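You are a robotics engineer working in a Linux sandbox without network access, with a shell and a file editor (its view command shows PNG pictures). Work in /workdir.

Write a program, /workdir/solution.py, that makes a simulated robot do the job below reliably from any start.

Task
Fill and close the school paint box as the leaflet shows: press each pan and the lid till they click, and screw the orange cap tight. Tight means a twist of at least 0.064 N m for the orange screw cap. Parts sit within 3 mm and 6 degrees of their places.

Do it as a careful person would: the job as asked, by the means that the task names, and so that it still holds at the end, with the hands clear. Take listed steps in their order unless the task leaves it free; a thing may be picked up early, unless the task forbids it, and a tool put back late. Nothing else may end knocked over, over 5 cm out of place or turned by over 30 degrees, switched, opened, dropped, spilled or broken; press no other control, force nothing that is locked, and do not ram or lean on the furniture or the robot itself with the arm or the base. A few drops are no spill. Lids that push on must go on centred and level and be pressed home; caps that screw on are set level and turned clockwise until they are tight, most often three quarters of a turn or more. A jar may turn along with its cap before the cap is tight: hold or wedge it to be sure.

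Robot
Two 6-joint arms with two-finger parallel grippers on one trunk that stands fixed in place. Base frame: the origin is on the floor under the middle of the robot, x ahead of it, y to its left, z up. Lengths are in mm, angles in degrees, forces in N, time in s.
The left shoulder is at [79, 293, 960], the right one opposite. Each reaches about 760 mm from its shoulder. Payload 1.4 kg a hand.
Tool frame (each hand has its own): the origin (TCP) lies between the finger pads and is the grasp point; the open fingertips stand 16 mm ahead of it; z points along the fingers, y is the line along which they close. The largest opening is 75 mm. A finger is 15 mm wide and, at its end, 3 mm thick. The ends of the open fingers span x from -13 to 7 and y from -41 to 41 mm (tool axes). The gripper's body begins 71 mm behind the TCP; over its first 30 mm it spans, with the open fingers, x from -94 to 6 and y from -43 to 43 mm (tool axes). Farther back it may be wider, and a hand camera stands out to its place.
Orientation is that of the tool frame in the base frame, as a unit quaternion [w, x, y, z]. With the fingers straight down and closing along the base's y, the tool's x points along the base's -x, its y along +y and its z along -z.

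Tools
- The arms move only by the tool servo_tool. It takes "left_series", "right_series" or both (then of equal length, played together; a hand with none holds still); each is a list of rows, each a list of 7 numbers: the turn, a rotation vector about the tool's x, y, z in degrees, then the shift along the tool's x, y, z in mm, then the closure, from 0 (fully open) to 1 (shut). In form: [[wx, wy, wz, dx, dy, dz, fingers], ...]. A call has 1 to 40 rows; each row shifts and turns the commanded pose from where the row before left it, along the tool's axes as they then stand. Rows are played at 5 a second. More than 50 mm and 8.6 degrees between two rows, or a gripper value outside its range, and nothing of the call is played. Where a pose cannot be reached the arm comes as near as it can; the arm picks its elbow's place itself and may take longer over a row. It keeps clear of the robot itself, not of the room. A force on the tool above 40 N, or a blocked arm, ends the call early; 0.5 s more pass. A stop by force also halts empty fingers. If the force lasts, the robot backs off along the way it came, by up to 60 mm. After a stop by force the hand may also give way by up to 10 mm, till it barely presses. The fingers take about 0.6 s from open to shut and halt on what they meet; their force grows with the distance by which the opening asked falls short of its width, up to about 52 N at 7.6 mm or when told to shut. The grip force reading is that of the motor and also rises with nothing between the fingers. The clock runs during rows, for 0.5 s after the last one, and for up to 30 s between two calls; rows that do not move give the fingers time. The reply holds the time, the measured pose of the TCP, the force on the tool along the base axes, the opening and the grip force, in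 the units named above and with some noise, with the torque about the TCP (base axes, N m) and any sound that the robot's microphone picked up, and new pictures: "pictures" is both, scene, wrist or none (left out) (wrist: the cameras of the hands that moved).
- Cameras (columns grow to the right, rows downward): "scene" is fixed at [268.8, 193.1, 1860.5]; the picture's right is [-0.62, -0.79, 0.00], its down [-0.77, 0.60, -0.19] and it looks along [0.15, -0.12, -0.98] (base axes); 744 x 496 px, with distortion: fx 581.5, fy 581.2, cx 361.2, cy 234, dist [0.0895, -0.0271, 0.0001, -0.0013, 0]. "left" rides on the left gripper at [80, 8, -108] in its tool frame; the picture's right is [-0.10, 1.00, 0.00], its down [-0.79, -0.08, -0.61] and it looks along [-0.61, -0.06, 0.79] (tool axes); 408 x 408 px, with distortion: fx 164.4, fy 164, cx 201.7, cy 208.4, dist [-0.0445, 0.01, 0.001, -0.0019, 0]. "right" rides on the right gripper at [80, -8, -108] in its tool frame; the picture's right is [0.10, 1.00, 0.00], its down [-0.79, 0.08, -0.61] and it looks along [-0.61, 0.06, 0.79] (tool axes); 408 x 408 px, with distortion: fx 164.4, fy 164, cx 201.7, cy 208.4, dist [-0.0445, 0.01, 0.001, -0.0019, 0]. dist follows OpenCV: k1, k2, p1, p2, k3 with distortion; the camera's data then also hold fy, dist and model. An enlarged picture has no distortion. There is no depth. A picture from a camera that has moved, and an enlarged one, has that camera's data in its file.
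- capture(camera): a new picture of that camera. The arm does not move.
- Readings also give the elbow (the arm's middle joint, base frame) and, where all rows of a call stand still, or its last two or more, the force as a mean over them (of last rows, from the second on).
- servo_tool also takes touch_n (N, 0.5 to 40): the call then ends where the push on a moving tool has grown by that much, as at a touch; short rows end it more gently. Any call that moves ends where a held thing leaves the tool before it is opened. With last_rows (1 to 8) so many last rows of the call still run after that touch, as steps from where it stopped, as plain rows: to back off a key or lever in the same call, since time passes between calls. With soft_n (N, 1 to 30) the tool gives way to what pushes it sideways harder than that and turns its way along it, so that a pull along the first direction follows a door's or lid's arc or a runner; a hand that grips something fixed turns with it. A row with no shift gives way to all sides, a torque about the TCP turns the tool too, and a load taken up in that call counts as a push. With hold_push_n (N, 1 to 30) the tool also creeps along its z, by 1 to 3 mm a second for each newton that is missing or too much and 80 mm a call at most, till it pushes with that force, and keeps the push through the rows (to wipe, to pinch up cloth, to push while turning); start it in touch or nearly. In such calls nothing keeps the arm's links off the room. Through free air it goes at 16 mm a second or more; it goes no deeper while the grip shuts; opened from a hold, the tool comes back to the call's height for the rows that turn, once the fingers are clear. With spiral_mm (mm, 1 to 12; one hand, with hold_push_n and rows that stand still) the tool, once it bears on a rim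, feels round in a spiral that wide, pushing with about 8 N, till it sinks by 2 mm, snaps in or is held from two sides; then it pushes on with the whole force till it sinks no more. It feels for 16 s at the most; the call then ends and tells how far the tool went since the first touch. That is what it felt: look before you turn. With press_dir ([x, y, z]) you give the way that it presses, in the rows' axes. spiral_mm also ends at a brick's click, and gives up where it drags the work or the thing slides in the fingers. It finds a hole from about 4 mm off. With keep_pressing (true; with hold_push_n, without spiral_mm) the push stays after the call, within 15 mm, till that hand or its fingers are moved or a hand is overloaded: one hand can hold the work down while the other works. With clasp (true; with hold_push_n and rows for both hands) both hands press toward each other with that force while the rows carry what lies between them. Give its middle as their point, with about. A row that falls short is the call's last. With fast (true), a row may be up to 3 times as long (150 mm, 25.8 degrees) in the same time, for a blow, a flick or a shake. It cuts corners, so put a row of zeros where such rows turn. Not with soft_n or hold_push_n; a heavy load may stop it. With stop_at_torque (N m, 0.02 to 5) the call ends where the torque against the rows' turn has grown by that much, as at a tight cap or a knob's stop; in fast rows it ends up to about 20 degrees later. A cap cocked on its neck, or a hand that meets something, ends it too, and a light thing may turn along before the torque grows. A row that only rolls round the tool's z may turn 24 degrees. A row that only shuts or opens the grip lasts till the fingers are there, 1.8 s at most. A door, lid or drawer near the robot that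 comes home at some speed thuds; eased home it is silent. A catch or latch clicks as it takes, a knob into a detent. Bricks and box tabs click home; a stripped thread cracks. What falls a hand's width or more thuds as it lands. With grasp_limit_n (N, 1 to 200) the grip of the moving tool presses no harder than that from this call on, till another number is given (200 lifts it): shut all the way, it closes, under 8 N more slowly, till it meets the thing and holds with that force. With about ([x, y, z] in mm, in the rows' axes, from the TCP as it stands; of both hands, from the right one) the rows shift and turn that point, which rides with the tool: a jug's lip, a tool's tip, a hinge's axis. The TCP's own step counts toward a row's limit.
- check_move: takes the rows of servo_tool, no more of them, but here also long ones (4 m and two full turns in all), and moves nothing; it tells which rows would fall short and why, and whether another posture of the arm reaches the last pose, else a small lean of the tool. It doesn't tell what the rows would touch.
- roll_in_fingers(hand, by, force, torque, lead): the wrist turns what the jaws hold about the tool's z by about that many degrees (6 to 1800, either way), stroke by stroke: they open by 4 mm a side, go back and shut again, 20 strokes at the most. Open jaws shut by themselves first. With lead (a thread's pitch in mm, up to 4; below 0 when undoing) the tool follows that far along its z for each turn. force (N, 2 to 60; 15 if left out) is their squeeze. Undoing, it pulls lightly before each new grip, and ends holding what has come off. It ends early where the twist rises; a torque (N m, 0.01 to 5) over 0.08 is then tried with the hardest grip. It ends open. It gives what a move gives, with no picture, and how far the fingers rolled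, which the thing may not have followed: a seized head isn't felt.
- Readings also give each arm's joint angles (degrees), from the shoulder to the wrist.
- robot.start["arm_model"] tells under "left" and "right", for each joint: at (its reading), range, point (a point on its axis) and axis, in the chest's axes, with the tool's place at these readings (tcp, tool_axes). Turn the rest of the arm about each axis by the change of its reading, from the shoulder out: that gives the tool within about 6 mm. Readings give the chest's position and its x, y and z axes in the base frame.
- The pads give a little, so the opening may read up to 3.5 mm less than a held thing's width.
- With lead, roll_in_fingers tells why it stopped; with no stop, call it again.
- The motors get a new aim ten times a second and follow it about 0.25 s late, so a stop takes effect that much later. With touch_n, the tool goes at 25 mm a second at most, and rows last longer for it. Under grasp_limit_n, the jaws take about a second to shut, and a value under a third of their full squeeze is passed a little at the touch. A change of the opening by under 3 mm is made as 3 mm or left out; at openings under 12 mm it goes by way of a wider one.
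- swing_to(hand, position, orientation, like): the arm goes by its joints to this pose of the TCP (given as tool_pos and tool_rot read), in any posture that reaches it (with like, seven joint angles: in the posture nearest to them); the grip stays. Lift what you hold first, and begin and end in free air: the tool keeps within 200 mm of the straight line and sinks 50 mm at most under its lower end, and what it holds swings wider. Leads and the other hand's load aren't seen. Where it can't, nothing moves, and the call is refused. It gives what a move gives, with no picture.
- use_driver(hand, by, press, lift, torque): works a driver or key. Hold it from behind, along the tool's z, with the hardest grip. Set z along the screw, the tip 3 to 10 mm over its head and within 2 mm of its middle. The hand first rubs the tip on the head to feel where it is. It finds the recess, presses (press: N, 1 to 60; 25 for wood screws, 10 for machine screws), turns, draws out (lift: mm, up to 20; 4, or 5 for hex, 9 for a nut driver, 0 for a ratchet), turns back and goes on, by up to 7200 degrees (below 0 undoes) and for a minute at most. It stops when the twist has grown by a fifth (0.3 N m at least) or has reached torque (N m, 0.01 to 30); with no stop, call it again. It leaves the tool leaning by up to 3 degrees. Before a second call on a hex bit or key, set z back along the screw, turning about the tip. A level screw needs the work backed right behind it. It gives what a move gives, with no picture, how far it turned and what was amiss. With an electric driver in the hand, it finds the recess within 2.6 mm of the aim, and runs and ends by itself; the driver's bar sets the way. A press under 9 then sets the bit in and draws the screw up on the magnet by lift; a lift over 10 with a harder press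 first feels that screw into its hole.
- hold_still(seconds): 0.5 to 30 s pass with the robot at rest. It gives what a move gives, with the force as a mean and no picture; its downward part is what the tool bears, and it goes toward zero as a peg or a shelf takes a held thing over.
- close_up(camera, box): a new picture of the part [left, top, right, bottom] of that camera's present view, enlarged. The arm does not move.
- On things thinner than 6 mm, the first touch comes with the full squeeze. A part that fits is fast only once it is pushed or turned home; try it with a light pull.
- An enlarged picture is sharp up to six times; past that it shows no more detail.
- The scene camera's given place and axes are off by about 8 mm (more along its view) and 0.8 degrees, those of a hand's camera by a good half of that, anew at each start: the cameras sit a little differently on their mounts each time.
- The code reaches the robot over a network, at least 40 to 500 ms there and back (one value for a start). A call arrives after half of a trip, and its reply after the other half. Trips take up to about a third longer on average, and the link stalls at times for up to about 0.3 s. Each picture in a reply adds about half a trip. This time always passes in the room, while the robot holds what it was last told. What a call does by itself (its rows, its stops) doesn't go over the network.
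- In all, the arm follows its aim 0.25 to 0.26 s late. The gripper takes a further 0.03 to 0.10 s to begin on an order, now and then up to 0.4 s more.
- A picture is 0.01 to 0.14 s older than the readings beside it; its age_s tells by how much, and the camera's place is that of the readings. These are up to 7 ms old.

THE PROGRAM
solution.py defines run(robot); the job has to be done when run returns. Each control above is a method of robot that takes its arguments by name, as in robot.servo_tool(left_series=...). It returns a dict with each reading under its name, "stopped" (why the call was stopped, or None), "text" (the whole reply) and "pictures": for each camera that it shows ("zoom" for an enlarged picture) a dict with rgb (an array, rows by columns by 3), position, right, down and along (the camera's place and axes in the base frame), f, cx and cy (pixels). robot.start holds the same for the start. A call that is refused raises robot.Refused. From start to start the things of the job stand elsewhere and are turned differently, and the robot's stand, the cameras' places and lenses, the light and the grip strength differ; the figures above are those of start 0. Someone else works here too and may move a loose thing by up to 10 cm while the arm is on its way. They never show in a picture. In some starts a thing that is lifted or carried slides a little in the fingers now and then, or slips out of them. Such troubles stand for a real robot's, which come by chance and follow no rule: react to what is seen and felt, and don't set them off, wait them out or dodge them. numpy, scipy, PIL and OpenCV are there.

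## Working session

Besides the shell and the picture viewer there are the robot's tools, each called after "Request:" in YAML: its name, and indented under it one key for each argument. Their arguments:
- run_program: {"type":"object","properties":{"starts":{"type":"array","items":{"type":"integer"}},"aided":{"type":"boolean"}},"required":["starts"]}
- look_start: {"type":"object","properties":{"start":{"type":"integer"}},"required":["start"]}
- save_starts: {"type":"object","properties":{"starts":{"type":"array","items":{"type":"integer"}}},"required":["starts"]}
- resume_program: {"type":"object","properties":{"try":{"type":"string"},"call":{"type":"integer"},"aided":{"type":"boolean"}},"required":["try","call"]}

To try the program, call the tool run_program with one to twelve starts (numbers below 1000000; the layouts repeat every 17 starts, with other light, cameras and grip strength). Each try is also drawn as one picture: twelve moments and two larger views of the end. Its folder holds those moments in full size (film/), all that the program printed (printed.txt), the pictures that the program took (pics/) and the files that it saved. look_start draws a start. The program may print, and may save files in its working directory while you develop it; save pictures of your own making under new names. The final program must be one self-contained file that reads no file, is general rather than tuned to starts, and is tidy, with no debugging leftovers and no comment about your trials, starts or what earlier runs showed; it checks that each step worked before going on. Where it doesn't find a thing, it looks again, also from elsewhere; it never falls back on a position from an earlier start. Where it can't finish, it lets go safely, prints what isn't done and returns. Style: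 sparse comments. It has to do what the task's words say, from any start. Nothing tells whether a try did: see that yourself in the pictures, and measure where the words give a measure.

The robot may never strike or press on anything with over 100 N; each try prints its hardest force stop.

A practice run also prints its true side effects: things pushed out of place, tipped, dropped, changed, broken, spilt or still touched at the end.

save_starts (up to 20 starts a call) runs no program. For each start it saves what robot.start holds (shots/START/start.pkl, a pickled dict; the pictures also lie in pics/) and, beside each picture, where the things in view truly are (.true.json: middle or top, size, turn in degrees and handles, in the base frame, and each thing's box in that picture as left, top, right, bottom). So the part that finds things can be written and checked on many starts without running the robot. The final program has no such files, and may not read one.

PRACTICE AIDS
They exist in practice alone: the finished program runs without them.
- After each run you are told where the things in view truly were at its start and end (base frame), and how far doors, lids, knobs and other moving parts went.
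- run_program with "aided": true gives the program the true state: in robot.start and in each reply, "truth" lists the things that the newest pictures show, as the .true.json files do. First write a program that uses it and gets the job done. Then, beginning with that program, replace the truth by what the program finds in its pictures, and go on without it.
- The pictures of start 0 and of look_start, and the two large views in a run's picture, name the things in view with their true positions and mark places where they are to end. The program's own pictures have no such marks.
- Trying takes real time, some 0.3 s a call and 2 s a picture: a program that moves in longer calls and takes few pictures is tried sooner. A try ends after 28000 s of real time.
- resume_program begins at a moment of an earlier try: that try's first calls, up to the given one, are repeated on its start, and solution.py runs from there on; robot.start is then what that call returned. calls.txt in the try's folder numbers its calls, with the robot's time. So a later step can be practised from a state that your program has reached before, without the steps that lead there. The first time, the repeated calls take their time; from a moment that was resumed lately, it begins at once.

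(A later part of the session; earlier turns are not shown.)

Request:
run_program:
  starts: [2,17,18,21,22,24,27,29,30,31,32,37]
  aided: true

```text
start 2: the program ran to its end; ended at 2772 s after 2307 calls; force stops 1, the hardest at 40 N; side effects: none; picture: runs/025_start2/film.png
truly, at the start (base frame, mm): paint brush middle [501.0, 320.0, 764.0], turned -90.0 degrees; yellow dabber middle [499.0, 447.0, 761.0], turned 114.0 degrees; green eraser middle [424.0, 358.0, 759.0], turned 86.0 degrees; square water well middle [444.0, 259.0, 764.0], turned -54.0 degrees; white paint pan middle [565.0, -373.0, 759.0], turned -141.0 degrees; yellow paint pan middle [671.0, -213.0, 759.0], turned -154.0 degrees; orange paint pan middle [649.0, -387.0, 754.0], turned 2.0 degrees; red paint pan middle [648.0, -145.0, 759.0], turned -33.0 degrees; pink paint pan middle [670.0, -323.0, 759.0], turned -52.0 degrees; purple paint pan middle [438.0, -254.0, 759.0], turned -29.0 degrees; blue paint pan middle [441.0, -172.0, 759.0], turned -18.0 degrees; teal paint pan middle [579.0, -294.0, 759.0], turned 16.0 degrees; green paint pan middle [391.0, -308.0, 747.0], turned -121.0 degrees; brown paint pan middle [506.0, -224.0, 759.0], turned -131.0 degrees; grey paint pan middle [388.0, -211.0, 747.0], turned 32.0 degrees; black paint pan middle [449.0, -382.0, 756.0], turned -42.0 degrees
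truly, at the end (base frame, mm): paint brush middle [551.0, 87.0, 765.0], turned -94.0 degrees; yellow dabber middle [566.0, -50.0, 761.0], turned 90.0 degrees; green eraser middle [521.0, -44.0, 759.0], turned 90.0 degrees; square water well middle [443.0, 268.0, 764.0], turned -69.0 degrees; white paint pan middle [581.0, 227.0, 765.0], turned -92.0 degrees; yellow paint pan middle [538.0, 297.0, 763.0], turned -64.0 degrees; orange paint pan middle [395.0, 141.0, 747.0], turned 58.0 degrees; red paint pan middle [649.0, -145.0, 759.0], turned -33.0 degrees; pink paint pan middle [671.0, -323.0, 759.0], turned -52.0 degrees; purple paint pan middle [439.0, -254.0, 759.0], turned -29.0 degrees; blue paint pan middle [442.0, -172.0, 759.0], turned -18.0 degrees; teal paint pan middle [580.0, -294.0, 759.0], turned 16.0 degrees; green paint pan middle [474.0, -97.0, 759.0], turned -165.0 degrees; brown paint pan middle [507.0, -224.0, 759.0], turned -131.0 degrees; grey paint pan middle [408.0, -19.0, 757.0], turned 137.0 degrees; black paint pan middle [456.0, -399.0, 751.0], turned -60.0 degrees
[332]   !! left ['follow', 'slide', 'insert'] ['stops so far: 1, the hardest at 40 N', 'stopped in row 13 (left hand): the force on the tool passed its limit at 40 N (the readings are from after the']
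[332] SETBACK white pan stopped in row 13 (left hand): the force on the tool passed  follow slide insert
[378]  inserted white pan False [-146.5 -192.5    6.6    0.6   -1.1  -15. ]
[446]   !! left ['follow', 'dip', 'feel_in'] ["left hand out of reach, approached as far as the arm can: row 1 (row 1: the arm would meet the robot's body; s", 'stops so far: 1, the hardest at 40 N']
[446] SETBACK white pan out of reach follow dip feel_in
[500]   !! left ['follow', 'press', 'insert'] ['heard: snap', 'stops so far: 1, the hardest at 40 N']
[702]  inserted yellow pan False [-152.8  -78.1   -3.1   -0.4   -0.   -44.9]
[873]  inserted yellow pan False [-83.8 165.8  -4.2  -0.2   0.    0.4]
done 2 cpu 225 clicks 1

start 17: the program ran to its end; ended at 2169 s after 1277 calls; force stops 0; side effects: none; picture: runs/025_start17/film.png
truly, at the start (base frame, mm): paint brush middle [500.0, 370.0, 764.0], turned -90.0 degrees; yellow dabber middle [498.0, 531.0, 753.0], turned 6.0 degrees; green eraser middle [430.0, 461.0, 759.0], turned 41.0 degrees; square water well middle [433.0, 316.0, 764.0], turned 68.0 degrees; white paint pan middle [392.0, -104.0, 747.0], turned 85.0 degrees; yellow paint pan middle [427.0, -224.0, 759.0], turned -144.0 degrees; orange paint pan middle [610.0, -287.0, 759.0], turned 130.0 degrees; red paint pan middle [669.0, -146.0, 759.0], turned -32.0 degrees; pink paint pan middle [513.0, -235.0, 759.0], turned -23.0 degrees; purple paint pan middle [559.0, -308.0, 759.0], turned 111.0 degrees; blue paint pan middle [392.0, -311.0, 747.0], turned -42.0 degrees; teal paint pan middle [678.0, -258.0, 759.0], turned 148.0 degrees; green paint pan middle [524.0, -110.0, 759.0], turned 35.0 degrees; brown paint pan middle [608.0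, -107.0, 759.0], turned 25.0 degrees; grey paint pan middle [393.0, -156.0, 751.0], turned 162.0 degrees; black paint pan middle [575.0, -202.0, 759.0], turned 94.0 degrees
truly, at the end (base frame, mm): paint brush middle [523.0, 119.0, 768.0], turned -90.0 degrees; yellow dabber middle [493.0, 532.0, 753.0], turned 6.0 degrees; green eraser middle [465.0, 39.0, 761.0], turned -120.0 degrees; square water well middle [611.0, 2.0, 773.0], turned 180.0 degrees; white paint pan middle [619.0, 186.0, 764.0], turned 89.0 degrees; yellow paint pan middle [618.0, 158.0, 764.0], turned -91.0 degrees; orange paint pan middle [618.0, 130.0, 764.0], turned 90.0 degrees; red paint pan middle [669.0, -146.0, 759.0], turned -32.0 degrees; pink paint pan middle [513.0, -235.0, 759.0], turned -23.0 degrees; purple paint pan middle [559.0, -308.0, 759.0], turned 111.0 degrees; blue paint pan middle [392.0, -311.0, 747.0], turned -42.0 degrees; teal paint pan middle [678.0, -258.0, 759.0], turned 148.0 degrees; green paint pan middle [524.0, -110.0, 759.0], turned 35.0 degrees; brown paint pan middle [608.0, -107.0, 759.0], turned 25.0 degrees; grey paint pan middle [393.0, -156.0, 751.0], turned 162.0 degrees; black paint pan middle [575.0, -202.0, 759.0], turned 94.0 degrees
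[467]   !! left ['follow', 'press', 'insert'] ['heard: snap', 'stops so far: 1', 'stopped in row 3 (left hand): the arm was blocked; the commanded pose is now the measured one']
[739]   !! right ['tighten', 'fit_in', 'carry_out'] ['stops so far: 2', 'stopped in row 2 (right hand): the arm was blocked; the commanded pose is now the measured one']
[739] SETBACK cap stopped in row 2 (right hand): the arm was blocked; the comm tighten fit_in carry_out
[742]   !! right ['grip', 'let_go', 'recover'] ["right hand out of reach, approached as far as the arm can: row 1 (row 1: the arm can't take that pose from thi", 'stops so far: 2']
[1070] FAILED cap not found: cap
[1608] FAILED eraser not found: cap
[1632] SETBACK dabber the part has slipped out take transfer fit_in
[2093] FAILED dabber not found: cap
done 6 cpu 250 clicks 4

start 18: the program ran to its end; ended at 1922 s after 1127 calls; force stops 0; side effects: none; picture: runs/025_start18/film.png
truly, at the start (base frame, mm): paint brush middle [451.0, 420.0, 764.0], turned -90.0 degrees; yellow dabber middle [399.0, 570.0, 755.0], turned -172.0 degrees; green eraser middle [375.0, 137.0, 759.0], turned -165.0 degrees; square water well middle [390.0, 407.0, 764.0], turned -165.0 degrees; white paint pan middle [491.0, -272.0, 759.0], turned 150.0 degrees; yellow paint pan middle [435.0, -44.0, 759.0], turned 104.0 degrees; orange paint pan middle [595.0, -109.0, 759.0], turned -90.0 degrees; red paint pan middle [581.0, -269.0, 759.0], turned -2.0 degrees; pink paint pan middle [627.0, -270.0, 759.0], turned -171.0 degrees; purple paint pan middle [347.0, -155.0, 747.0], turned -12.0 degrees; blue paint pan middle [443.0, -126.0, 759.0], turned -170.0 degrees; teal paint pan middle [497.0, -68.0, 759.0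], turned -66.0 degrees; green paint pan middle [347.0, -257.0, 751.0], turned 151.0 degrees; brown paint pan middle [550.0, -57.0, 759.0], turned 127.0 degrees; grey paint pan middle [540.0, -178.0, 759.0], turned 114.0 degrees; black paint pan middle [341.0, -81.0, 747.0], turned -149.0 degrees
truly, at the end (base frame, mm): paint brush middle [473.0, 168.0, 768.0], turned -90.0 degrees; yellow dabber middle [398.0, 571.0, 754.0], turned -173.0 degrees; green eraser middle [475.0, 51.0, 763.0], turned 90.0 degrees; square water well middle [566.0, 52.0, 768.0], turned -178.0 degrees; white paint pan middle [569.0, 236.0, 764.0], turned 90.0 degrees; yellow paint pan middle [569.0, 208.0, 764.0], turned 90.0 degrees; orange paint pan middle [569.0, 180.0, 764.0], turned 90.0 degrees; red paint pan middle [581.0, -269.0, 759.0], turned -2.0 degrees; pink paint pan middle [627.0, -270.0, 759.0], turned -171.0 degrees; purple paint pan middle [347.0, -155.0, 747.0], turned -12.0 degrees; blue paint pan middle [443.0, -126.0, 759.0], turned -170.0 degrees; teal paint pan middle [497.0, -68.0, 759.0], turned -66.0 degrees; green paint pan middle [347.0, -257.0, 751.0], turned 151.0 degrees; brown paint pan middle [550.0, -57.0, 759.0], turned 127.0 degrees; grey paint pan middle [540.0, -178.0, 759.0], turned 114.0 degrees; black paint pan middle [341.0, -81.0, 747.0], turned -149.0 degrees
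[617] SETBACK water well the fingers missed the part transfer fit_in carry_out
[954] SETBACK eraser the fingers missed the part transfer fit_in carry_out
[1334] FAILED eraser not found: eraser
[1359] SETBACK dabber the fingers missed the part transfer fit_in carry_out
[1846] FAILED dabber not found: eraser
done 7 cpu 214 clicks 4

start 21: the program ran to its end; ended at 2086 s after 1095 calls; force stops 0; side effects: none; picture: runs/025_start21/film.png
truly, at the start (base frame, mm): paint brush middle [401.0, 270.0, 764.0], turned -90.0 degrees; yellow dabber middle [397.0, 429.0, 753.0], turned 159.0 degrees; green eraser middle [463.0, 205.0, 759.0], turned 124.0 degrees; square water well middle [259.0, 213.0, 752.0], turned 169.0 degrees; white paint pan middle [331.0, -279.0, 759.0], turned -14.0 degrees; yellow paint pan middle [377.0, -282.0, 759.0], turned 40.0 degrees; orange paint pan middle [487.0, -336.0, 759.0], turned 138.0 degrees; red paint pan middle [511.0, -268.0, 759.0], turned 135.0 degrees; pink paint pan middle [288.0, -410.0, 747.0], turned 122.0 degrees; purple paint pan middle [366.0, -189.0, 759.0], turned -70.0 degrees; blue paint pan middle [489.0, -203.0, 759.0], turned 13.0 degrees; teal paint pan middle [468.0, -423.0, 759.0], turned 149.0 degrees; green paint pan middle [312.0, -363.0, 756.0], turned 101.0 degrees; brown paint pan middle [561.0, -424.0, 759.0], turned 75.0 degrees; grey paint pan middle [421.0, -202.0, 759.0], turned 12.0 degrees; black paint pan middle [303.0, -192.0, 747.0], turned 162.0 degrees
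truly, at the end (base frame, mm): paint brush middle [423.0, 17.0, 768.0], turned -90.0 degrees; yellow dabber middle [397.0, 429.0, 753.0], turned 159.0 degrees; green eraser middle [425.0, -98.0, 765.0], turned 90.0 degrees; square water well middle [515.0, -98.0, 768.0], turned -179.0 degrees; white paint pan middle [519.0, 86.0, 764.0], turned 90.0 degrees; yellow paint pan middle [518.0, 58.0, 764.0], turned 89.0 degrees; orange paint pan middle [518.0, 30.0, 764.0], turned 90.0 degrees; red paint pan middle [511.0, -268.0, 759.0], turned 135.0 degrees; pink paint pan middle [288.0, -410.0, 747.0], turned 122.0 degrees; purple paint pan middle [366.0, -189.0, 759.0], turned -70.0 degrees; blue paint pan middle [488.0, -203.0, 759.0], turned 13.0 degrees; teal paint pan middle [468.0, -423.0, 759.0], turned 149.0 degrees; green paint pan middle [312.0, -363.0, 756.0], turned 99.0 degrees; brown paint pan middle [561.0, -424.0, 759.0], turned 75.0 degrees; grey paint pan middle [421.0, -202.0, 759.0], turned 12.0 degrees; black paint pan middle [303.0, -192.0, 747.0], turned 162.0 degrees
[1005] SETBACK eraser the fingers missed the part transfer fit_in carry_out
[1250]   !! left ['follow', 'travel', 'go_and_see'] ["left hand out of reach, approached as far as the arm can: row 8 (row 8: the arm would meet the robot's body; s"]
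[1463] FAILED eraser not found: eraser
[1494] SETBACK dabber the fingers missed the part transfer fit_in carry_out
[2017] FAILED dabber not found: eraser
done 7 cpu 197 clicks 4

start 22: the program ran to its end; ended at 1904 s after 1375 calls; force stops 0; side effects: none; picture: runs/025_start22/film.png
truly, at the start (base frame, mm): paint brush middle [350.0, 370.0, 764.0], turned -90.0 degrees; yellow dabber middle [294.0, 227.0, 761.0], turned -33.0 degrees; green eraser middle [307.0, 153.0, 759.0], turned 25.0 degrees; square water well middle [251.0, 290.0, 758.0], turned -1.0 degrees; white paint pan middle [238.0, -143.0, 747.0], turned -42.0 degrees; yellow paint pan middle [363.0, -236.0, 759.0], turned 21.0 degrees; orange paint pan middle [497.0, -99.0, 759.0], turned 52.0 degrees; red paint pan middle [410.0, -95.0, 759.0], turned -90.0 degrees; pink paint pan middle [434.0, -223.0, 759.0], turned 150.0 degrees; purple paint pan middle [500.0, -163.0, 759.0], turned -28.0 degrees; blue paint pan middle [237.0, -200.0, 747.0], turned 154.0 degrees; teal paint pan middle [341.0, -323.0, 759.0], turned -96.0 degrees; green paint pan middle [284.0, -184.0, 759.0], turned -88.0 degrees; brown paint pan middle [241.0, -255.0, 747.0], turned 65.0 degrees; grey paint pan middle [306.0, -251.0, 759.0], turned -147.0 degrees; black paint pan middle [402.0, -290.0, 759.0], turned -115.0 degrees
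truly, at the end (base frame, mm): paint brush middle [373.0, 118.0, 768.0], turned -90.0 degrees; yellow dabber middle [416.0, 3.0, 765.0], turned -90.0 degrees; green eraser middle [375.0, 2.0, 763.0], turned -90.0 degrees; square water well middle [464.0, 3.0, 768.0], turned 91.0 degrees; white paint pan middle [468.0, 187.0, 764.0], turned 90.0 degrees; yellow paint pan middle [468.0, 159.0, 764.0], turned -90.0 degrees; orange paint pan middle [468.0, 131.0, 764.0], turned 90.0 degrees; red paint pan middle [410.0, -95.0, 759.0], turned -90.0 degrees; pink paint pan middle [434.0, -223.0, 759.0], turned 150.0 degrees; purple paint pan middle [500.0, -163.0, 759.0], turned -28.0 degrees; blue paint pan middle [237.0, -200.0, 747.0], turned 154.0 degrees; teal paint pan middle [341.0, -323.0, 759.0], turned -96.0 degrees; green paint pan middle [284.0, -184.0, 759.0], turned -88.0 degrees; brown paint pan middle [241.0, -255.0, 747.0], turned 65.0 degrees; grey paint pan middle [306.0, -251.0, 759.0], turned -147.0 degrees; black paint pan middle [402.0, -290.0, 759.0], turned -115.0 degrees
[479] SETBACK water well the part is not where it was take transfer fit_in
[768] SETBACK eraser the fingers missed the part transfer fit_in carry_out
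[842]  inserted eraser False [ 0.4 -5.1 10.2 -8.8 -4.2 -0.6]
[947] replan
[965] SETBACK dabber the part is not where it was take transfer fit_in
[1273]   !! right ['follow', 'travel', 'go_and_see'] ["right hand out of reach, approached as far as the arm can: row 15 (row 15: the arm would meet the robot's body"]
[1277]   !! right ['follow', 'travel', 'go_and_see'] ["right hand out of reach, approached as far as the arm can: row 3 (row 3: the arm would meet the robot's body; "]
[1277] SETBACK dabber out of reach follow travel go_and_see
done 8 cpu 224 clicks 4

start 24: the program ran to its end; ended at 1814 s after 1192 calls; force stops 0; side effects: none; picture: runs/025_start24/film.png
truly, at the start (base frame, mm): paint brush middle [451.0, 370.0, 764.0], turned -90.0 degrees; yellow dabber middle [532.0, 274.0, 761.0], turned -117.0 degrees; green eraser middle [391.0, 500.0, 759.0], turned -128.0 degrees; square water well middle [350.0, 266.0, 758.0], turned -166.0 degrees; white paint pan middle [397.0, -348.0, 751.0], turned 41.0 degrees; yellow paint pan middle [462.0, -272.0, 759.0], turned 178.0 degrees; orange paint pan middle [388.0, -120.0, 759.0], turned 100.0 degrees; red paint pan middle [546.0, -108.0, 759.0], turned 151.0 degrees; pink paint pan middle [483.0, -214.0, 759.0], turned -147.0 degrees; purple paint pan middle [594.0, -209.0, 759.0], turned -84.0 degrees; blue paint pan middle [466.0, -125.0, 759.0], turned -108.0 degrees; teal paint pan middle [564.0, -255.0, 759.0], turned -122.0 degrees; green paint pan middle [542.0, -200.0, 759.0], turned 62.0 degrees; brown paint pan middle [510.0, -308.0, 759.0], turned 109.0 degrees; grey paint pan middle [374.0, -210.0, 759.0], turned 47.0 degrees; black paint pan middle [340.0,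 -264.0, 747.0], turned 33.0 degrees
truly, at the end (base frame, mm): paint brush middle [474.0, 117.0, 768.0], turned -90.0 degrees; yellow dabber middle [534.0, 274.0, 761.0], turned -117.0 degrees; green eraser middle [437.0, -12.0, 762.0], turned -90.0 degrees; square water well middle [566.0, 3.0, 768.0], turned 90.0 degrees; white paint pan middle [569.0, 187.0, 764.0], turned -89.0 degrees; yellow paint pan middle [569.0, 159.0, 764.0], turned -90.0 degrees; orange paint pan middle [569.0, 131.0, 764.0], turned 90.0 degrees; red paint pan middle [547.0, -108.0, 759.0], turned 151.0 degrees; pink paint pan middle [484.0, -214.0, 759.0], turned -147.0 degrees; purple paint pan middle [595.0, -209.0, 759.0], turned -84.0 degrees; blue paint pan middle [467.0, -125.0, 759.0], turned -108.0 degrees; teal paint pan middle [565.0, -255.0, 759.0], turned -122.0 degrees; green paint pan middle [543.0, -200.0, 759.0], turned 62.0 degrees; brown paint pan middle [511.0, -308.0, 759.0], turned 109.0 degrees; grey paint pan middle [375.0, -210.0, 759.0], turned 47.0 degrees; black paint pan middle [340.0, -264.0, 747.0], turned 33.0 degrees
[289] SETBACK white pan the part is not where it was take transfer fit_in
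[581] SETBACK water well the part is not where it was take transfer fit_in
[590] FAILED cap no hand can take the cap to its place
[722] SETBACK eraser the fingers missed the part transfer fit_in carry_out
[1092] FAILED eraser not found: eraser
[1113] SETBACK dabber the fingers missed the part transfer fit_in carry_out
[1478] FAILED dabber not found: eraser
[1619]   !! left ['follow', 'dip', 'line_up'] ['stops so far: 1', 'stopped in row 10 (left hand): the arm was blocked; the commanded pose is now the measured one']
done 6 cpu 239 clicks 4

start 27: the program ran to its end; ended at 1293 s after 884 calls; force stops 0; side effects: none; picture: runs/025_start27/film.png
truly, at the start (base frame, mm): paint brush middle [450.0, 420.0, 764.0], turned -90.0 degrees; yellow dabber middle [362.0, 543.0, 758.0], turned 168.0 degrees; green eraser middle [365.0, 409.0, 758.0], turned 151.0 degrees; square water well middle [388.0, 119.0, 764.0], turned -129.0 degrees; white paint pan middle [498.0, -270.0, 759.0], turned 94.0 degrees; yellow paint pan middle [559.0, -135.0, 759.0], turned -111.0 degrees; orange paint pan middle [631.0, -55.0, 759.0], turned 60.0 degrees; red paint pan middle [347.0, -156.0, 747.0], turned 95.0 degrees; pink paint pan middle [590.0, -260.0, 759.0], turned 93.0 degrees; purple paint pan middle [602.0, -177.0, 759.0], turned 91.0 degrees; blue paint pan middle [348.0, -35.0, 747.0], turned -131.0 degrees; teal paint pan middle [556.0, -190.0, 759.0], turned 17.0 degrees; green paint pan middle [458.0, -39.0, 759.0], turned -41.0 degrees; brown paint pan middle [528.0, -60.0, 759.0], turned 54.0 degrees; grey paint pan middle [477.0, -196.0, 759.0], turned 57.0 degrees; black paint pan middle [371.0, -218.0, 759.0], turned 151.0 degrees
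truly, at the end (base frame, mm): paint brush middle [472.0, 168.0, 768.0], turned -90.0 degrees; yellow dabber middle [516.0, 53.0, 765.0], turned 90.0 degrees; green eraser middle [476.0, 52.0, 763.0], turned 91.0 degrees; square water well middle [565.0, 53.0, 768.0], turned 90.0 degrees; white paint pan middle [567.0, 236.0, 764.0], turned 90.0 degrees; yellow paint pan middle [568.0, 208.0, 764.0], turned -89.0 degrees; orange paint pan middle [631.0, -55.0, 759.0], turned 60.0 degrees; red paint pan middle [347.0, -156.0, 747.0], turned 95.0 degrees; pink paint pan middle [590.0, -260.0, 759.0], turned 93.0 degrees; purple paint pan middle [602.0, -177.0, 759.0], turned 91.0 degrees; blue paint pan middle [348.0, -35.0, 747.0], turned -131.0 degrees; teal paint pan middle [556.0, -190.0, 759.0], turned 17.0 degrees; green paint pan middle [458.0, -39.0, 759.0], turned -41.0 degrees; brown paint pan middle [528.0, -60.0, 759.0], turned 54.0 degrees; grey paint pan middle [477.0, -196.0, 759.0], turned 57.0 degrees; black paint pan middle [371.0, -218.0, 759.0], turned 151.0 degrees
[416] FAILED orange pan no hand can take the pan to its place
[784] SETBACK eraser the fingers missed the part transfer fit_in carry_out
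[1151] FAILED eraser not found: eraser
done 7 cpu 117 clicks 3

start 29: the program ran to its end; ended at 2598 s after 1778 calls; force stops 1, the hardest at 45 N; side effects: none; picture: runs/025_start29/film.png
truly, at the start (base frame, mm): paint brush middle [501.0, 370.0, 764.0], turned -90.0 degrees; yellow dabber middle [484.0, 525.0, 755.0], turned 109.0 degrees; green eraser middle [449.0, 440.0, 759.0], turned 68.0 degrees; square water well middle [353.0, 21.0, 757.0], turned -25.0 degrees; white paint pan middle [651.0, -183.0, 759.0], turned 86.0 degrees; yellow paint pan middle [387.0, -288.0, 747.0], turned -123.0 degrees; orange paint pan middle [458.0, -85.0, 759.0], turned 105.0 degrees; red paint pan middle [390.0, -91.0, 747.0], turned -1.0 degrees; pink paint pan middle [498.0, -230.0, 759.0], turned -38.0 degrees; purple paint pan middle [557.0, -180.0, 759.0], turned -153.0 degrees; blue paint pan middle [533.0, -115.0, 759.0], turned 4.0 degrees; teal paint pan middle [594.0, -293.0, 759.0], turned -26.0 degrees; green paint pan middle [431.0, -226.0, 759.0], turned 180.0 degrees; brown paint pan middle [622.0, -114.0, 759.0], turned -123.0 degrees; grey paint pan middle [482.0, -171.0, 759.0], turned 29.0 degrees; black paint pan middle [664.0, -282.0, 759.0], turned -31.0 degrees
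truly, at the end (base frame, mm): paint brush middle [523.0, 118.0, 768.0], turned -90.0 degrees; yellow dabber middle [484.0, 525.0, 755.0], turned 108.0 degrees; green eraser middle [523.0, 3.0, 766.0], turned 90.0 degrees; square water well middle [615.0, 3.0, 768.0], turned -89.0 degrees; white paint pan middle [618.0, 187.0, 764.0], turned 90.0 degrees; yellow paint pan middle [618.0, 159.0, 764.0], turned -90.0 degrees; orange paint pan middle [618.0, 131.0, 764.0], turned 90.0 degrees; red paint pan middle [390.0, -91.0, 747.0], turned -1.0 degrees; pink paint pan middle [498.0, -230.0, 759.0], turned -38.0 degrees; purple paint pan middle [557.0, -180.0, 759.0], turned -153.0 degrees; blue paint pan middle [533.0, -115.0, 759.0], turned 4.0 degrees; teal paint pan middle [594.0, -293.0, 759.0], turned -26.0 degrees; green paint pan middle [431.0, -226.0, 759.0], turned 180.0 degrees; brown paint pan middle [622.0, -114.0, 759.0], turned -123.0 degrees; grey paint pan middle [482.0, -171.0, 759.0], turned 29.0 degrees; black paint pan middle [664.0, -282.0, 759.0], turned -31.0 degrees
[436]   !! left ['follow', 'press', 'insert'] ['stops so far: 1', 'stopped in row 3 (left hand): the arm was blocked (hand on something outside); the commanded pose is now the m']
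[460]   !! left ['follow', 'press', 'insert'] ['stops so far: 2', 'stopped in row 3 (left hand): the arm was blocked (hand on something outside); the commanded pose is now the m']
[486]   !! left ['follow', 'press', 'insert'] ['stops so far: 3', 'stopped in row 3 (left hand): the arm was blocked (hand on something outside); the commanded pose is now the m']
[487]  inserted orange pan False [-159.2 -214.6   -4.1    0.2    0.5   15.1]
[535]   !! left ['follow', 'press', 'insert'] ['heard: snap', 'stops so far: 3']
[743]   !! left ['follow', 'settle', 'tighten'] ['stops so far: 4, the hardest at 45 N', 'stopped in row 2 (left hand): the force on the tool passed its limit at 45 N (the readings are from after the ']
[743] SETBACK cap stopped in row 2 (left hand): the force on the tool passed i follow settle tighten
[1071] FAILED cap not found: cap
done 6 cpu 341 clicks 4

start 30: the program ran to its end; ended at 1508 s after 1005 calls; force stops 0; side effects: none; picture: runs/025_start30/film.png
truly, at the start (base frame, mm): paint brush middle [451.0, 220.0, 764.0], turned -90.0 degrees; yellow dabber middle [372.0, 340.0, 761.0], turned 51.0 degrees; green eraser middle [378.0, 155.0, 759.0], turned 143.0 degrees; square water well middle [641.0, 42.0, 764.0], turned -110.0 degrees; white paint pan middle [384.0, -327.0, 759.0], turned -155.0 degrees; yellow paint pan middle [342.0, -251.0, 747.0], turned -60.0 degrees; orange paint pan middle [598.0, -277.0, 759.0], turned -150.0 degrees; red paint pan middle [501.0, -456.0, 759.0], turned -155.0 degrees; pink paint pan middle [589.0, -486.0, 755.0], turned 12.0 degrees; purple paint pan middle [350.0, -452.0, 747.0], turned -87.0 degrees; blue paint pan middle [545.0, -377.0, 759.0], turned 18.0 degrees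; teal paint pan middle [597.0, -342.0, 759.0], turned -130.0 degrees; green paint pan middle [584.0, -433.0, 759.0], turned -55.0 degrees; brown paint pan middle [451.0, -238.0, 759.0], turned -137.0 degrees; grey paint pan middle [379.0, -382.0, 759.0], turned 179.0 degrees; black paint pan middle [484.0, -371.0, 759.0], turned -172.0 degrees
truly, at the end (base frame, mm): paint brush middle [473.0, -32.0, 768.0], turned -90.0 degrees; yellow dabber middle [518.0, -148.0, 765.0], turned 90.0 degrees; green eraser middle [475.0, -148.0, 763.0], turned 90.0 degrees; square water well middle [641.0, 42.0, 764.0], turned -111.0 degrees; white paint pan middle [569.0, 36.0, 764.0], turned -90.0 degrees; yellow paint pan middle [569.0, 8.0, 764.0], turned -90.0 degrees; orange paint pan middle [569.0, -20.0, 764.0], turned -91.0 degrees; red paint pan middle [501.0, -456.0, 759.0], turned -156.0 degrees; pink paint pan middle [590.0, -486.0, 754.0], turned 11.0 degrees; purple paint pan middle [350.0, -452.0, 747.0], turned -87.0 degrees; blue paint pan middle [545.0, -377.0, 759.0], turned 18.0 degrees; teal paint pan middle [597.0, -342.0, 759.0], turned -130.0 degrees; green paint pan middle [584.0, -433.0, 759.0], turned -55.0 degrees; brown paint pan middle [451.0, -238.0, 759.0], turned -137.0 degrees; grey paint pan middle [379.0, -382.0, 759.0], turned 179.0 degrees; black paint pan middle [484.0, -371.0, 759.0], turned -172.0 degrees
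[273]   !! right ['follow', 'press', 'insert'] ['stops so far: 1', 'stopped in row 4 (right hand): the arm was blocked; the commanded pose is now the measured one']
[287]   !! right ['follow', 'press', 'insert'] ['heard: snap', 'stops so far: 2', 'stopped in row 4 (right hand): the arm was blocked; the commanded pose is now the measured one']
[322]   !! right ['follow', 'press', 'insert'] ['heard: snap', 'stops so far: 2']
[357]   !! right ['follow', 'press', 'insert'] ['stops so far: 3', 'stopped in row 3 (right hand): the arm was blocked (hand on something outside); the commanded pose is now the ']
[379]   !! right ['follow', 'press', 'insert'] ['stops so far: 4', 'stopped in row 3 (right hand): the arm was blocked (hand on something outside); the commanded pose is now the ']
[400]   !! right ['follow', 'press', 'insert'] ['stops so far: 5', 'stopped in row 3 (right hand): the arm was blocked (hand on something outside); the commanded pose is now the ']
[402]  inserted orange pan False [  36.7 -259.3   -5.1    0.2    0.1  -60.1]
[462]   !! left ['follow', 'press', 'insert'] ['heard: snap', 'stops so far: 6', 'stopped in row 3 (left hand): the arm was blocked; the commanded pose is now the measured one']
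done 5 cpu 200 clicks 3

start 31: the program ran to its end; ended at 2205 s after 1596 calls; force stops 1, the hardest at 50 N; side effects: paint case tipped; picture: runs/025_start31/film.png
truly, at the start (base frame, mm): paint brush middle [500.0, 320.0, 764.0], turned -90.0 degrees; yellow dabber middle [442.0, 462.0, 758.0], turned -90.0 degrees; green eraser middle [442.0, 295.0, 759.0], turned -106.0 degrees; square water well middle [373.0, 383.0, 752.0], turned 103.0 degrees; white paint pan middle [671.0, -247.0, 759.0], turned -131.0 degrees; yellow paint pan middle [401.0, -217.0, 751.0], turned 169.0 degrees; orange paint pan middle [396.0, -275.0, 751.0], turned -139.0 degrees; red paint pan middle [628.0, -373.0, 759.0], turned 90.0 degrees; pink paint pan middle [537.0, -281.0, 759.0], turned 58.0 degrees; purple paint pan middle [389.0, -343.0, 747.0], turned 70.0 degrees; blue paint pan middle [619.0, -270.0, 759.0], turned 34.0 degrees; teal paint pan middle [649.0, -194.0, 759.0], turned -152.0 degrees; green paint pan middle [542.0, -139.0, 759.0], turned 92.0 degrees; brown paint pan middle [580.0, -386.0, 754.0], turned 161.0 degrees; grey paint pan middle [593.0, -156.0, 759.0], turned -169.0 degrees; black paint pan middle [462.0, -255.0, 759.0], turned -118.0 degrees
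truly, at the end (base frame, mm): paint brush middle [564.0, 299.0, 774.0], turned 94.0 degrees; yellow dabber middle [591.0, 239.0, 775.0], turned 3.0 degrees; green eraser middle [472.0, -81.0, 761.0], turned -39.0 degrees; square water well middle [592.0, 413.0, 777.0], turned -172.0 degrees; white paint pan middle [625.0, 232.0, 788.0], turned 99.0 degrees; yellow paint pan middle [621.0, 260.0, 788.0], turned -81.0 degrees; orange paint pan middle [617.0, 288.0, 788.0], turned -82.0 degrees; red paint pan middle [629.0, -373.0, 759.0], turned 90.0 degrees; pink paint pan middle [538.0, -281.0, 759.0], turned 58.0 degrees; purple paint pan middle [389.0, -343.0, 747.0], turned 70.0 degrees; blue paint pan middle [620.0, -270.0, 759.0], turned 34.0 degrees; teal paint pan middle [650.0, -194.0, 759.0], turned -152.0 degrees; green paint pan middle [543.0, -140.0, 759.0], turned 91.0 degrees; brown paint pan middle [579.0, -393.0, 753.0], turned 163.0 degrees; grey paint pan middle [594.0, -156.0, 759.0], turned -170.0 degrees; black paint pan middle [463.0, -255.0, 759.0], turned -118.0 degrees
[328]   !! left ['follow', 'press', 'insert'] ['stops so far: 1', 'stopped in row 3 (left hand): the arm was blocked (hand on something outside); the commanded pose is now the m']
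[350]   !! left ['follow', 'press', 'insert'] ['heard: snap', 'stops so far: 1']
[353]   !! left ['grip', 'let_go', 'release'] ["left hand out of reach, approached as far as the arm can: row 1 (row 1: the arm can't take that pose from this", 'stops so far: 1']
[466]   !! left ['follow', 'press', 'insert'] ['heard: snap', 'stops so far: 1']
[507]   !! left ['follow', 'press', 'insert'] ['heard: snap', 'stops so far: 1']
[787]   !! right ['tighten', 'fit_in', 'carry_out'] ['stops so far: 1', 'stopped in row 10 (right hand): the torque grew by the amount asked; the commanded pose is now the measured on']
[808]   !! right ['tighten', 'fit_in', 'carry_out'] ['stops so far: 1', 'stopped in row 3 (right hand): the torque grew by the amount asked; the commanded pose is now the measured one']
[1000]  inserted dabber False [-119.7   47.    -4.4   -3.7    0.3   44.6]
done 8 cpu 198 clicks 4

start 32: the program ran to its end; ended at 1453 s after 1070 calls; force stops 0; side effects: none; picture: runs/025_start32/film.png
truly, at the start (base frame, mm): paint brush middle [351.0, 270.0, 764.0], turned -90.0 degrees; yellow dabber middle [292.0, 376.0, 761.0], turned -177.0 degrees; green eraser middle [273.0, 166.0, 759.0], turned 13.0 degrees; square water well middle [272.0, 107.0, 764.0], turned 38.0 degrees; white paint pan middle [260.0, -408.0, 755.0], turned 72.0 degrees; yellow paint pan middle [363.0, -329.0, 759.0], turned -36.0 degrees; orange paint pan middle [521.0, -237.0, 759.0], turned 8.0 degrees; red paint pan middle [362.0, -273.0, 759.0], turned 171.0 degrees; pink paint pan middle [491.0, -424.0, 759.0], turned -113.0 degrees; purple paint pan middle [344.0, -396.0, 759.0], turned -18.0 degrees; blue paint pan middle [474.0, -252.0, 759.0], turned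 79.0 degrees; teal paint pan middle [530.0, -319.0, 759.0], turned 28.0 degrees; green paint pan middle [278.0, -274.0, 759.0], turned 97.0 degrees; brown paint pan middle [454.0, -187.0, 759.0], turned 53.0 degrees; grey paint pan middle [455.0, -369.0, 759.0], turned -30.0 degrees; black paint pan middle [254.0, -349.0, 747.0], turned -11.0 degrees
truly, at the end (base frame, mm): paint brush middle [373.0, 18.0, 768.0], turned -90.0 degrees; yellow dabber middle [416.0, -98.0, 765.0], turned 90.0 degrees; green eraser middle [374.0, -98.0, 763.0], turned -91.0 degrees; square water well middle [465.0, -97.0, 768.0], turned 91.0 degrees; white paint pan middle [468.0, 87.0, 764.0], turned -90.0 degrees; yellow paint pan middle [468.0, 59.0, 764.0], turned 90.0 degrees; orange paint pan middle [468.0, 31.0, 764.0], turned -90.0 degrees; red paint pan middle [362.0, -273.0, 759.0], turned 170.0 degrees; pink paint pan middle [491.0, -424.0, 759.0], turned -113.0 degrees; purple paint pan middle [344.0, -396.0, 759.0], turned -18.0 degrees; blue paint pan middle [474.0, -252.0, 759.0], turned 79.0 degrees; teal paint pan middle [530.0, -319.0, 759.0], turned 28.0 degrees; green paint pan middle [278.0, -274.0, 759.0], turned 97.0 degrees; brown paint pan middle [454.0, -187.0, 759.0], turned 53.0 degrees; grey paint pan middle [455.0, -369.0, 759.0], turned -30.0 degrees; black paint pan middle [254.0, -349.0, 747.0], turned -11.0 degrees
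[654] SETBACK eraser the fingers missed the part transfer fit_in carry_out
[979] FAILED eraser not found: eraser
[1056] SETBACK dabber the fingers missed the part transfer fit_in carry_out
[1354]   !! left ['follow', 'travel', 'go_and_see'] ["left hand out of reach, approached as far as the arm can: row 5 (row 5: the arm would meet the robot's body; s"]
[1388] FAILED dabber not found: eraser
done 7 cpu 190 clicks 4

start 37: the program ran to its end; ended at 2122 s after 1259 calls; force stops 0; side effects: none; picture: runs/025_start37/film.png
truly, at the start (base frame, mm): paint brush middle [500.0, 270.0, 764.0], turned -90.0 degrees; yellow dabber middle [401.0, 292.0, 754.0], turned 103.0 degrees; green eraser middle [483.0, 424.0, 754.0], turned 96.0 degrees; square water well middle [696.0, 47.0, 764.0], turned -44.0 degrees; white paint pan middle [582.0, -188.0, 759.0], turned -104.0 degrees; yellow paint pan middle [559.0, -279.0, 759.0], turned -170.0 degrees; orange paint pan middle [643.0, -386.0, 759.0], turned -88.0 degrees; red paint pan middle [429.0, -197.0, 759.0], turned 27.0 degrees; pink paint pan middle [399.0, -323.0, 747.0], turned -151.0 degrees; purple paint pan middle [630.0, -214.0, 759.0], turned -34.0 degrees; blue paint pan middle [630.0, -285.0, 759.0], turned 158.0 degrees; teal paint pan middle [681.0, -312.0, 759.0], turned -117.0 degrees; green paint pan middle [476.0, -227.0, 759.0], turned -96.0 degrees; brown paint pan middle [519.0, -266.0, 759.0], turned 7.0 degrees; grey paint pan middle [423.0, -376.0, 759.0], turned -166.0 degrees; black paint pan middle [525.0, -189.0, 759.0], turned -91.0 degrees
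truly, at the end (base frame, mm): paint brush middle [523.0, 18.0, 768.0], turned -90.0 degrees; yellow dabber middle [404.0, 294.0, 749.0], turned 99.0 degrees; green eraser middle [446.0, 6.0, 759.0], turned -1.0 degrees; square water well middle [696.0, 47.0, 764.0], turned -44.0 degrees; white paint pan middle [619.0, 86.0, 764.0], turned -90.0 degrees; yellow paint pan middle [618.0, 58.0, 764.0], turned -91.0 degrees; orange paint pan middle [618.0, 30.0, 764.0], turned -90.0 degrees; red paint pan middle [429.0, -197.0, 759.0], turned 27.0 degrees; pink paint pan middle [399.0, -323.0, 747.0], turned -151.0 degrees; purple paint pan middle [630.0, -214.0, 759.0], turned -34.0 degrees; blue paint pan middle [630.0, -285.0, 759.0], turned 158.0 degrees; teal paint pan middle [681.0, -312.0, 759.0], turned -117.0 degrees; green paint pan middle [476.0, -227.0, 759.0], turned -96.0 degrees; brown paint pan middle [519.0, -266.0, 759.0], turned 7.0 degrees; grey paint pan middle [423.0, -376.0, 759.0], turned -166.0 degrees; black paint pan middle [525.0, -189.0, 759.0], turned -91.0 degrees
[362]   !! left ['follow', 'press', 'insert'] ['heard: snap', 'stops so far: 1', 'stopped in row 3 (left hand): the arm was blocked; the commanded pose is now the measured one']
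[460]   !! left ['follow', 'press', 'insert'] ['stops so far: 2', 'stopped in row 3 (left hand): the arm was blocked (hand on something outside); the commanded pose is now the m']
[488]   !! left ['follow', 'press', 'insert'] ['stops so far: 3', 'stopped in row 3 (left hand): the arm was blocked (hand on something outside); the commanded pose is now the m']
[514]   !! left ['follow', 'press', 'insert'] ['stops so far: 4', 'stopped in row 3 (left hand): the arm was blocked (hand on something outside); the commanded pose is now the m']
[515]  inserted yellow pan False [-166.5 -134.3   -4.6   -0.9    0.9  -60. ]
[573]   !! left ['follow', 'press', 'insert'] ['heard: snap', 'stops so far: 5', 'stopped in row 3 (left hand): the arm was blocked; the commanded pose is now the measured one']
[633]   !! right ['follow', 'press', 'insert'] ['stops so far: 6', 'stopped in row 4 (right hand): the arm was blocked; the commanded pose is now the measured one']
[660]   !! right ['follow', 'press', 'insert'] ['heard: snap', 'stops so far: 7', 'stopped in row 4 (right hand): the arm was blocked; the commanded pose is now the measured one']
done 5 cpu 255 clicks 4
```

```bash
cd /workdir; for s in 18 32; do awk '/===== eraser/,/look_again/' runs/025_start$s/trace.txt | cut -c1-150 | head -12;  awk '/===== eraser/,/===== dabber/' runs/025_start$s/trace.txt | grep -m3 identify; awk '/===== dabber/,/look_again/' runs/025_start$s/trace.txt | grep let_go | head -2; done; grep -h -A8 "===== eraser" runs/025_start{30,31,29,2}/trace.txt | grep "taken\|plan"; grep -h -A8 "===== dabber" runs/025_start{30,31,27,22}/trace.txt | grep "taken\|plan"
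```

```text
[883|207] ===== eraser cpu 40
[883|207] plan left at [-151.2   -2.9    7.3] w 18.0 tilt 1 cost 1.7 g [-0.  0. 16.]
[889|208]    track find<take 0.95 54 [0.  0.6 1.1 0.7 0.  0.2] open 31.9
[892|209]    track find<take 0.95 54 [-0.3 -0.2 -0.1  0.3  0.3 -0. ] open 31.9
[895|210]    track find<take 0.89 54 [-0.2 -0.6  0.1  0.4  0.4 -0.1] open 31.9
[899|211]    slid? 0.78 31 [-1.   0.   1.4  0.5 -2.9  0.1]
[899|211]    hold take 0.69 31 1 [-0.2  0.1 -0.1  0.1 -0.3  0. ] open 16.5
[899|211]  taken 16.5 paint []
[899|211]  bring insert [-51.  -88.   40.5] tilt 0 up [0. 0. 1.]
[904|212]    slid? 0.82 31 [-0.7 -0.   1.2  0.2 -2.1  0.1]
[904|212]    hold bring 0.75 32 1 [-0.8 -0.   1.3  0.3 -2.1 -0.1] open 16.5
[904|213]    box l True 0.94 311 [ 0.2 -2.   0.2 -0.1 -0.  -0.2]
[962|230]   identify [-49.8 -82.    6. ] ('well', 0.7, array([-56.5, -88. ,  16.6]), 87)
[1044|258]   identify [-76.2 321.2   5. ] None
[1055|260]   identify [-76.2 240.    5. ] None
[1357|339]   let_go 50.0 [ 1.8  2.9 -0.3] [ 1.  0. -1.] at [-127.5  436.9   20.7] yaw 98 w 29.0
[598|184] ===== eraser cpu 34
[598|184] plan right at [-152.8  175.7    8.2] w 40.0 tilt 15 cost 2.2 g [  0.   -3.  -17.1]
[609|185]    track find<take 0.83 62 [-0.1  0.5  1.1  0.3 -0.1 -0.1] open 54.4
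[612|186]    track find<take 0.79 62 [0.2 0.3 0.  0.3 0.1 0.1] open 54.4
[617|187]    track find<take 0.8 62 [ 0.1 -0.2  0.3  0.4 -0.  -0.2] open 54.4
[620|188]    slid? 0.72 46 [-0.5  0.  -1.2  0.1  3.7 -0.2]
[620|188]    hold take 0.65 47 1 [-0.9 -0.  -0.5  0.1  0.9 -0.2] open 37.8
[620|188]  taken 37.8 paint []
[620|188]  bring insert [-51.  -88.   40.5] tilt 15 up [ 0.  0. -1.]
[624|189]    slid? 0.84 46 [ 0.2  0.6 -0.4  0.1  3.2 -0. ]
[624|189]    hold bring 0.67 47 2 [-0.   0.3  0.   0.1  0.5  0. ] open 37.8
[624|190]    box r True 0.84 440 [ 0.3 -0.  -0.1 -0.  -0.  -0.2]
[659|204]   identify [-53.9 -89.4   6. ] None
[715|232]   identify [-75.  241.2   5. ] None
[724|234]   identify [-77.5 321.2   5. ] None
[1024|328]   let_go 46.0 [-2.5  3.4  1.5] [ 1.  4. -2.] at [-11.5 -88.6  29.8] yaw 0 w 29.2
[1054|335]   let_go 40.0 [ 0.3  0.4 -0.8] [-2.  0.  2.] at [ -9.7 -92.6  39.3] yaw 90 w 0.0
[602|203] plan right at [-147.3  215.2    7.8] w 40.0 tilt 24 cost 3.0 g [ 0.   4.4 16.6]
[625|207]  taken 37.8 paint []
[859|226] plan left at [-133.8  255.8    8.6] w 40.0 tilt 32 cost 3.9 g [  0.   -5.8 -16. ]
[876|231]  taken 37.4 paint []
[1143|348] plan left at [-125.2  349.8    9.3] w 40.0 tilt 23 cost 3.1 g [  0.   -4.4 -16.6]
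[1160|353]  taken 37.5 paint []
[2579|1037] plan left at [-150.6  317.3    8.5] w 40.0 tilt 44 cost 5.4 g [  0.   -7.  -15.1]
[2591|1041]  taken 37.4 paint []
[1022|333] plan left at [-153.4  401.6    9.8] w 26.0 tilt 15 cost 5.1 g [-3.   0.  15.2]
[1036|337]  taken 21.3 paint []
[894|241] plan left at [-133.6  423.5    7.3] w 26.0 tilt 9 cost 6.2 g [-5.7  0.  12.6]
[912|246]  taken 21.3 paint []
[1151|322] plan left at [-163.1  403.8    6.8] w 26.0 tilt 44 cost 3.1 g [  3.    0.  -16.7]
[1171|326]  taken 20.8 paint []
[897|280] plan left at [-131.1  136.7    8.6] w 26.0 tilt 1 cost 0.9 g [-0.   0.  15.6]
[919|285]  taken 21.4 paint []
```

```bash
cd /workdir && awk '/===== eraser/,/look_again/' runs/025_start18/trace.txt | cut -c1-170 | sed -n '13,60p' | grep -v "slid?\|box \|hold "; echo; for s in 17 18 21 22 24 27 29 30 31 32 37; do echo -n "$s: "; grep "find_in_box" runs/025_start$s/trace.txt | sed 's/.*find_in_box<//; s/ open.*//' | awk '{printf "%s | ", $0}' | sed 's/  */ /g; s/insert//g; s/tighten/T/g' | cut -c1-420; echo; done
```

```text
[908|215]   offset line_up [-0.8 -0.1  1.4  0.3 -0.   0.2] F [-4.8  4.6 -0.2]
[912|217]   offset line_up [-0.7  0.4 -0.2 -0.   0.3 -0.3] F [-0.2  0.   1. ]
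[915|219]   offset line_up [ 0.  -0.3 -0.1 -0.2 -0.3  0. ] F [ 0.5 -0.9  0.1]
[919|221]   offset feel_in [-0.8  0.4  0.6  0.   0.   0.1] F [0.  0.8 0.2]
[919|221]   let_go 28.0 [0.  0.8 0.2] [-3.  2. -1.] at [-50.8 -88.3  28.6] yaw -90 w 16.5
[926|223]    track find_in_box<insert 0.75 48 [ 1.2  6.   8.4 -3.3 17.6 -0.5] open 37.7
[926|223]  inserted eraser True [ 1.2  6.   8.4 -3.3 17.6 -0.5]
[926|223] plan left at [-49.8 -82.   20.9] w 40.0 tilt 6 cost 5.2 g [ 0.   4.4 18.1]
[931|224]    track find<take 0.59 62 [-4.8 -3.   0.5  0.4  7.2 -1.9] open 53.6
[931|225]    track find<take 0.72 62 [23.1  1.  10.9  2.  -4.2 -0.8] open 53.6
[936|226]    track find<take 0.65 62 [ 0.9 -1.9 -1.7  0.8 -0.7  0.5] open 53.6
[942|227]    track find<take 0.63 62 [ 4.3 -0.7 -5.9  0.5 11.5  0.4] open 53.6
[947|228]    track find<take 0.78 47 [-1.1 -2.6  2.9  0.1 -1.7  0.1] open 53.6
[952|228]   let_go 54.0 [ 0.2 -1.6  0.4] [-2. -1. -2.] at [-41.  -72.4  36.6] yaw 0 w 0.0
[954|228] ** SETBACK eraser the fingers missed the part transfer fit_in carry_out
[956|228]  look_again eraser [-49.8 -82.   20.9]

17:  0.63 85 [-1.1 -0.7 -0. 0.8 2.3 -0.1] |  0.76 64 [-0.3 -0.5 0.9 1.3 0.3 0. ] | T 0.87 50 [ 0.4 0.2 -0.2 -2.6 0.2 0. ] |  0.83 131 [ 0. 0.3 0.8 -0.9 0. 0.1] |  0.63 62 [-5. 2.2 7.1 3.2 -7.1 3. ] | 

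18:  0.56 123 [-7. 0.7 5. -0.2 7.4 4. ] |  0.82 65 [-0.4 -0.6 0.6 0. 1.1 -0.2] | T 0.79 64 [-0.2 -0.1 0.4 -1.7 -1.6 0. ] | T 0.64 53 [-1.1 -0.1 0.8 -2.5 -6.7 0. ] |  0.83 131 [-0.1 0.1 1.4 -0.7 -0.1 -0.1] |  0.75 48 [ 1.2 6. 8.4 -3.3 17.6 -0.5] | 

21:  0.73 97 [-0.1 0.3 -0.6 0.6 -0. 2.8] |  0.95 62 [-0.5 -0.2 0.6 0.1 1. 0. ] | T 0.91 64 [-0. 0.2 0.1 -0.8 -0.7 0. ] | T 0.92 63 [-0.4 -1.9 -2.1 -0.8 0.1 0. ] |  0.85 131 [ 0.3 -0.2 2. 0.2 0.1 0.3] |  0.77 54 [ 0.6 3.5 3. 0.7 -6.1 0.4] | 

22:  0.67 123 [-1.9 4.5 3.5 2.6 1.7 0. ] |  0.86 59 [-0.2 -0.3 0.7 0.3 -0. -0.2] | T 0.84 64 [ 0.6 0. 0.3 -0.5 0.9 0. ] | T 0.87 63 [ 0.1 2.3 0.7 -0.1 0.8 0. ] |  0.88 131 [ 0.8 -0.5 0.7 -1. -0. -0.1] |  0.79 54 [ 0.5 6.3 8.1 -1.9 -0.1 0.1] |  0.87 54 [-0.2 -2.7 2. 2.4 0.4 -0.2] |  0.8 58 [-0.5 3.8 4.6 -2. -4.9 0.8] | 

24:  0.52 121 [-4.4 -0.7 2.5 -1.1 4.9 4.4] |  0.88 131 [ 0.9 -1.6 2.3 -1.9 -0. 0.4] |  0.65 62 [ 0. -0.1 1. -1.2 9.6 -1.3] | 

27:  0.59 95 [ 0.8 0.3 1.6 0.9 -1.4 -0.2] |  0.82 63 [-0.5 0.4 0.6 0.4 0.6 -0. ] | T 0.68 64 [-0.1 -0.1 0.5 -2.6 -1.9 0. ] | T 0.77 65 [-1.6 0.4 0.3 -0.8 -0.2 0. ] |  0.8 131 [ 0.9 -0.3 3.5 -3.4 -0.1 0.4] |  0.75 131 [-0. -0. 1.3 -0.5 -0. 0.1] |  0.81 54 [ 0.6 1.2 2.6 1.7 -4. 0.4] |  0.82 50 [-0.9 0.9 0. -0.1 -0.1 -0.1] | 

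29:  0.75 63 [ 1. -0.4 -0.2 0.8 2.8 0. ] |  0.73 64 [ 0.3 0.5 0.6 1.5 -1.1 0. ] | T 0.94 50 [-0.1 0.4 -0. -1.6 2.6 0. ] |  0.85 131 [-0.5 -4.4 6.5 -1.8 0.2 -0. ] |  0.87 131 [ 0. -0.2 0.6 -0.6 -0. 0.6] |  0.61 62 [-3.9 1.1 5.9 -1.5 -8.1 -1.5] |  0.79 48 [-13.4 -1.2 2.3 0.7 1.3 0.6] | 

30:  0.43 64 [-7.6 -4.7 -6.9 -2.7 2.8 -0.1] |  0.79 131 [-0.3 0.4 0.3 -0.7 0. 0.1] |  0.63 62 [-2.7 -0.8 4.8 2.6 -6.8 2.5] |  0.91 44 [ 0.9 0.9 1.8 -1. 3.1 -0.5] | 

31:  0.75 61 [-1.9 0. -0.5 0.7 -1.8 -0. ] |  0.84 64 [ 0.1 -0.2 0.8 -0.7 0.9 0.1] | T 0.8 64 [-0.1 -0. 0.1 -0.5 -0.4 -0. ] | T 0.75 50 [ 0.1 -0. 2.8 -0.6 0.1 0.2] |  0.88 131 [ 0.2 0.2 0.5 -0.9 -0. 0.4] |  0.6 62 [ 0.2 -0.6 1.6 0.2 4. 0.2] |  0.91 50 [ 0.6 1. 3.3 0.8 -0.4 -0.3] |  0.84 50 [-1. 3.4 6. 0.4 2. -0.1] | 

32:  0.66 114 [ 0.5 -2.1 1.9 -1.3 0.5 2.5] |  0.89 59 [-0.3 0.4 0.2 0.7 0.3 0. ] | T 0.86 61 [-0.2 0.3 -0.2 -0.8 -1. 0. ] | T 0.89 61 [-0.8 0.8 0.3 -0.4 0.1 0. ] |  0.87 122 [-0.2 -0.7 0.9 -0.5 -0. -0.2] |  0.8 62 [-2.9 -1.4 2.6 2.2 -2.7 1.3] |  0.58 52 [-1.8 0.2 1.9 -5.1 -3.4 1.7] | 

37:  0.42 64 [-7.3 -3.4 -9.4 6. 14.7 0. ] |  0.88 131 [ 0.6 -1.5 1.9 -1.2 -0. -0.2] | 
```

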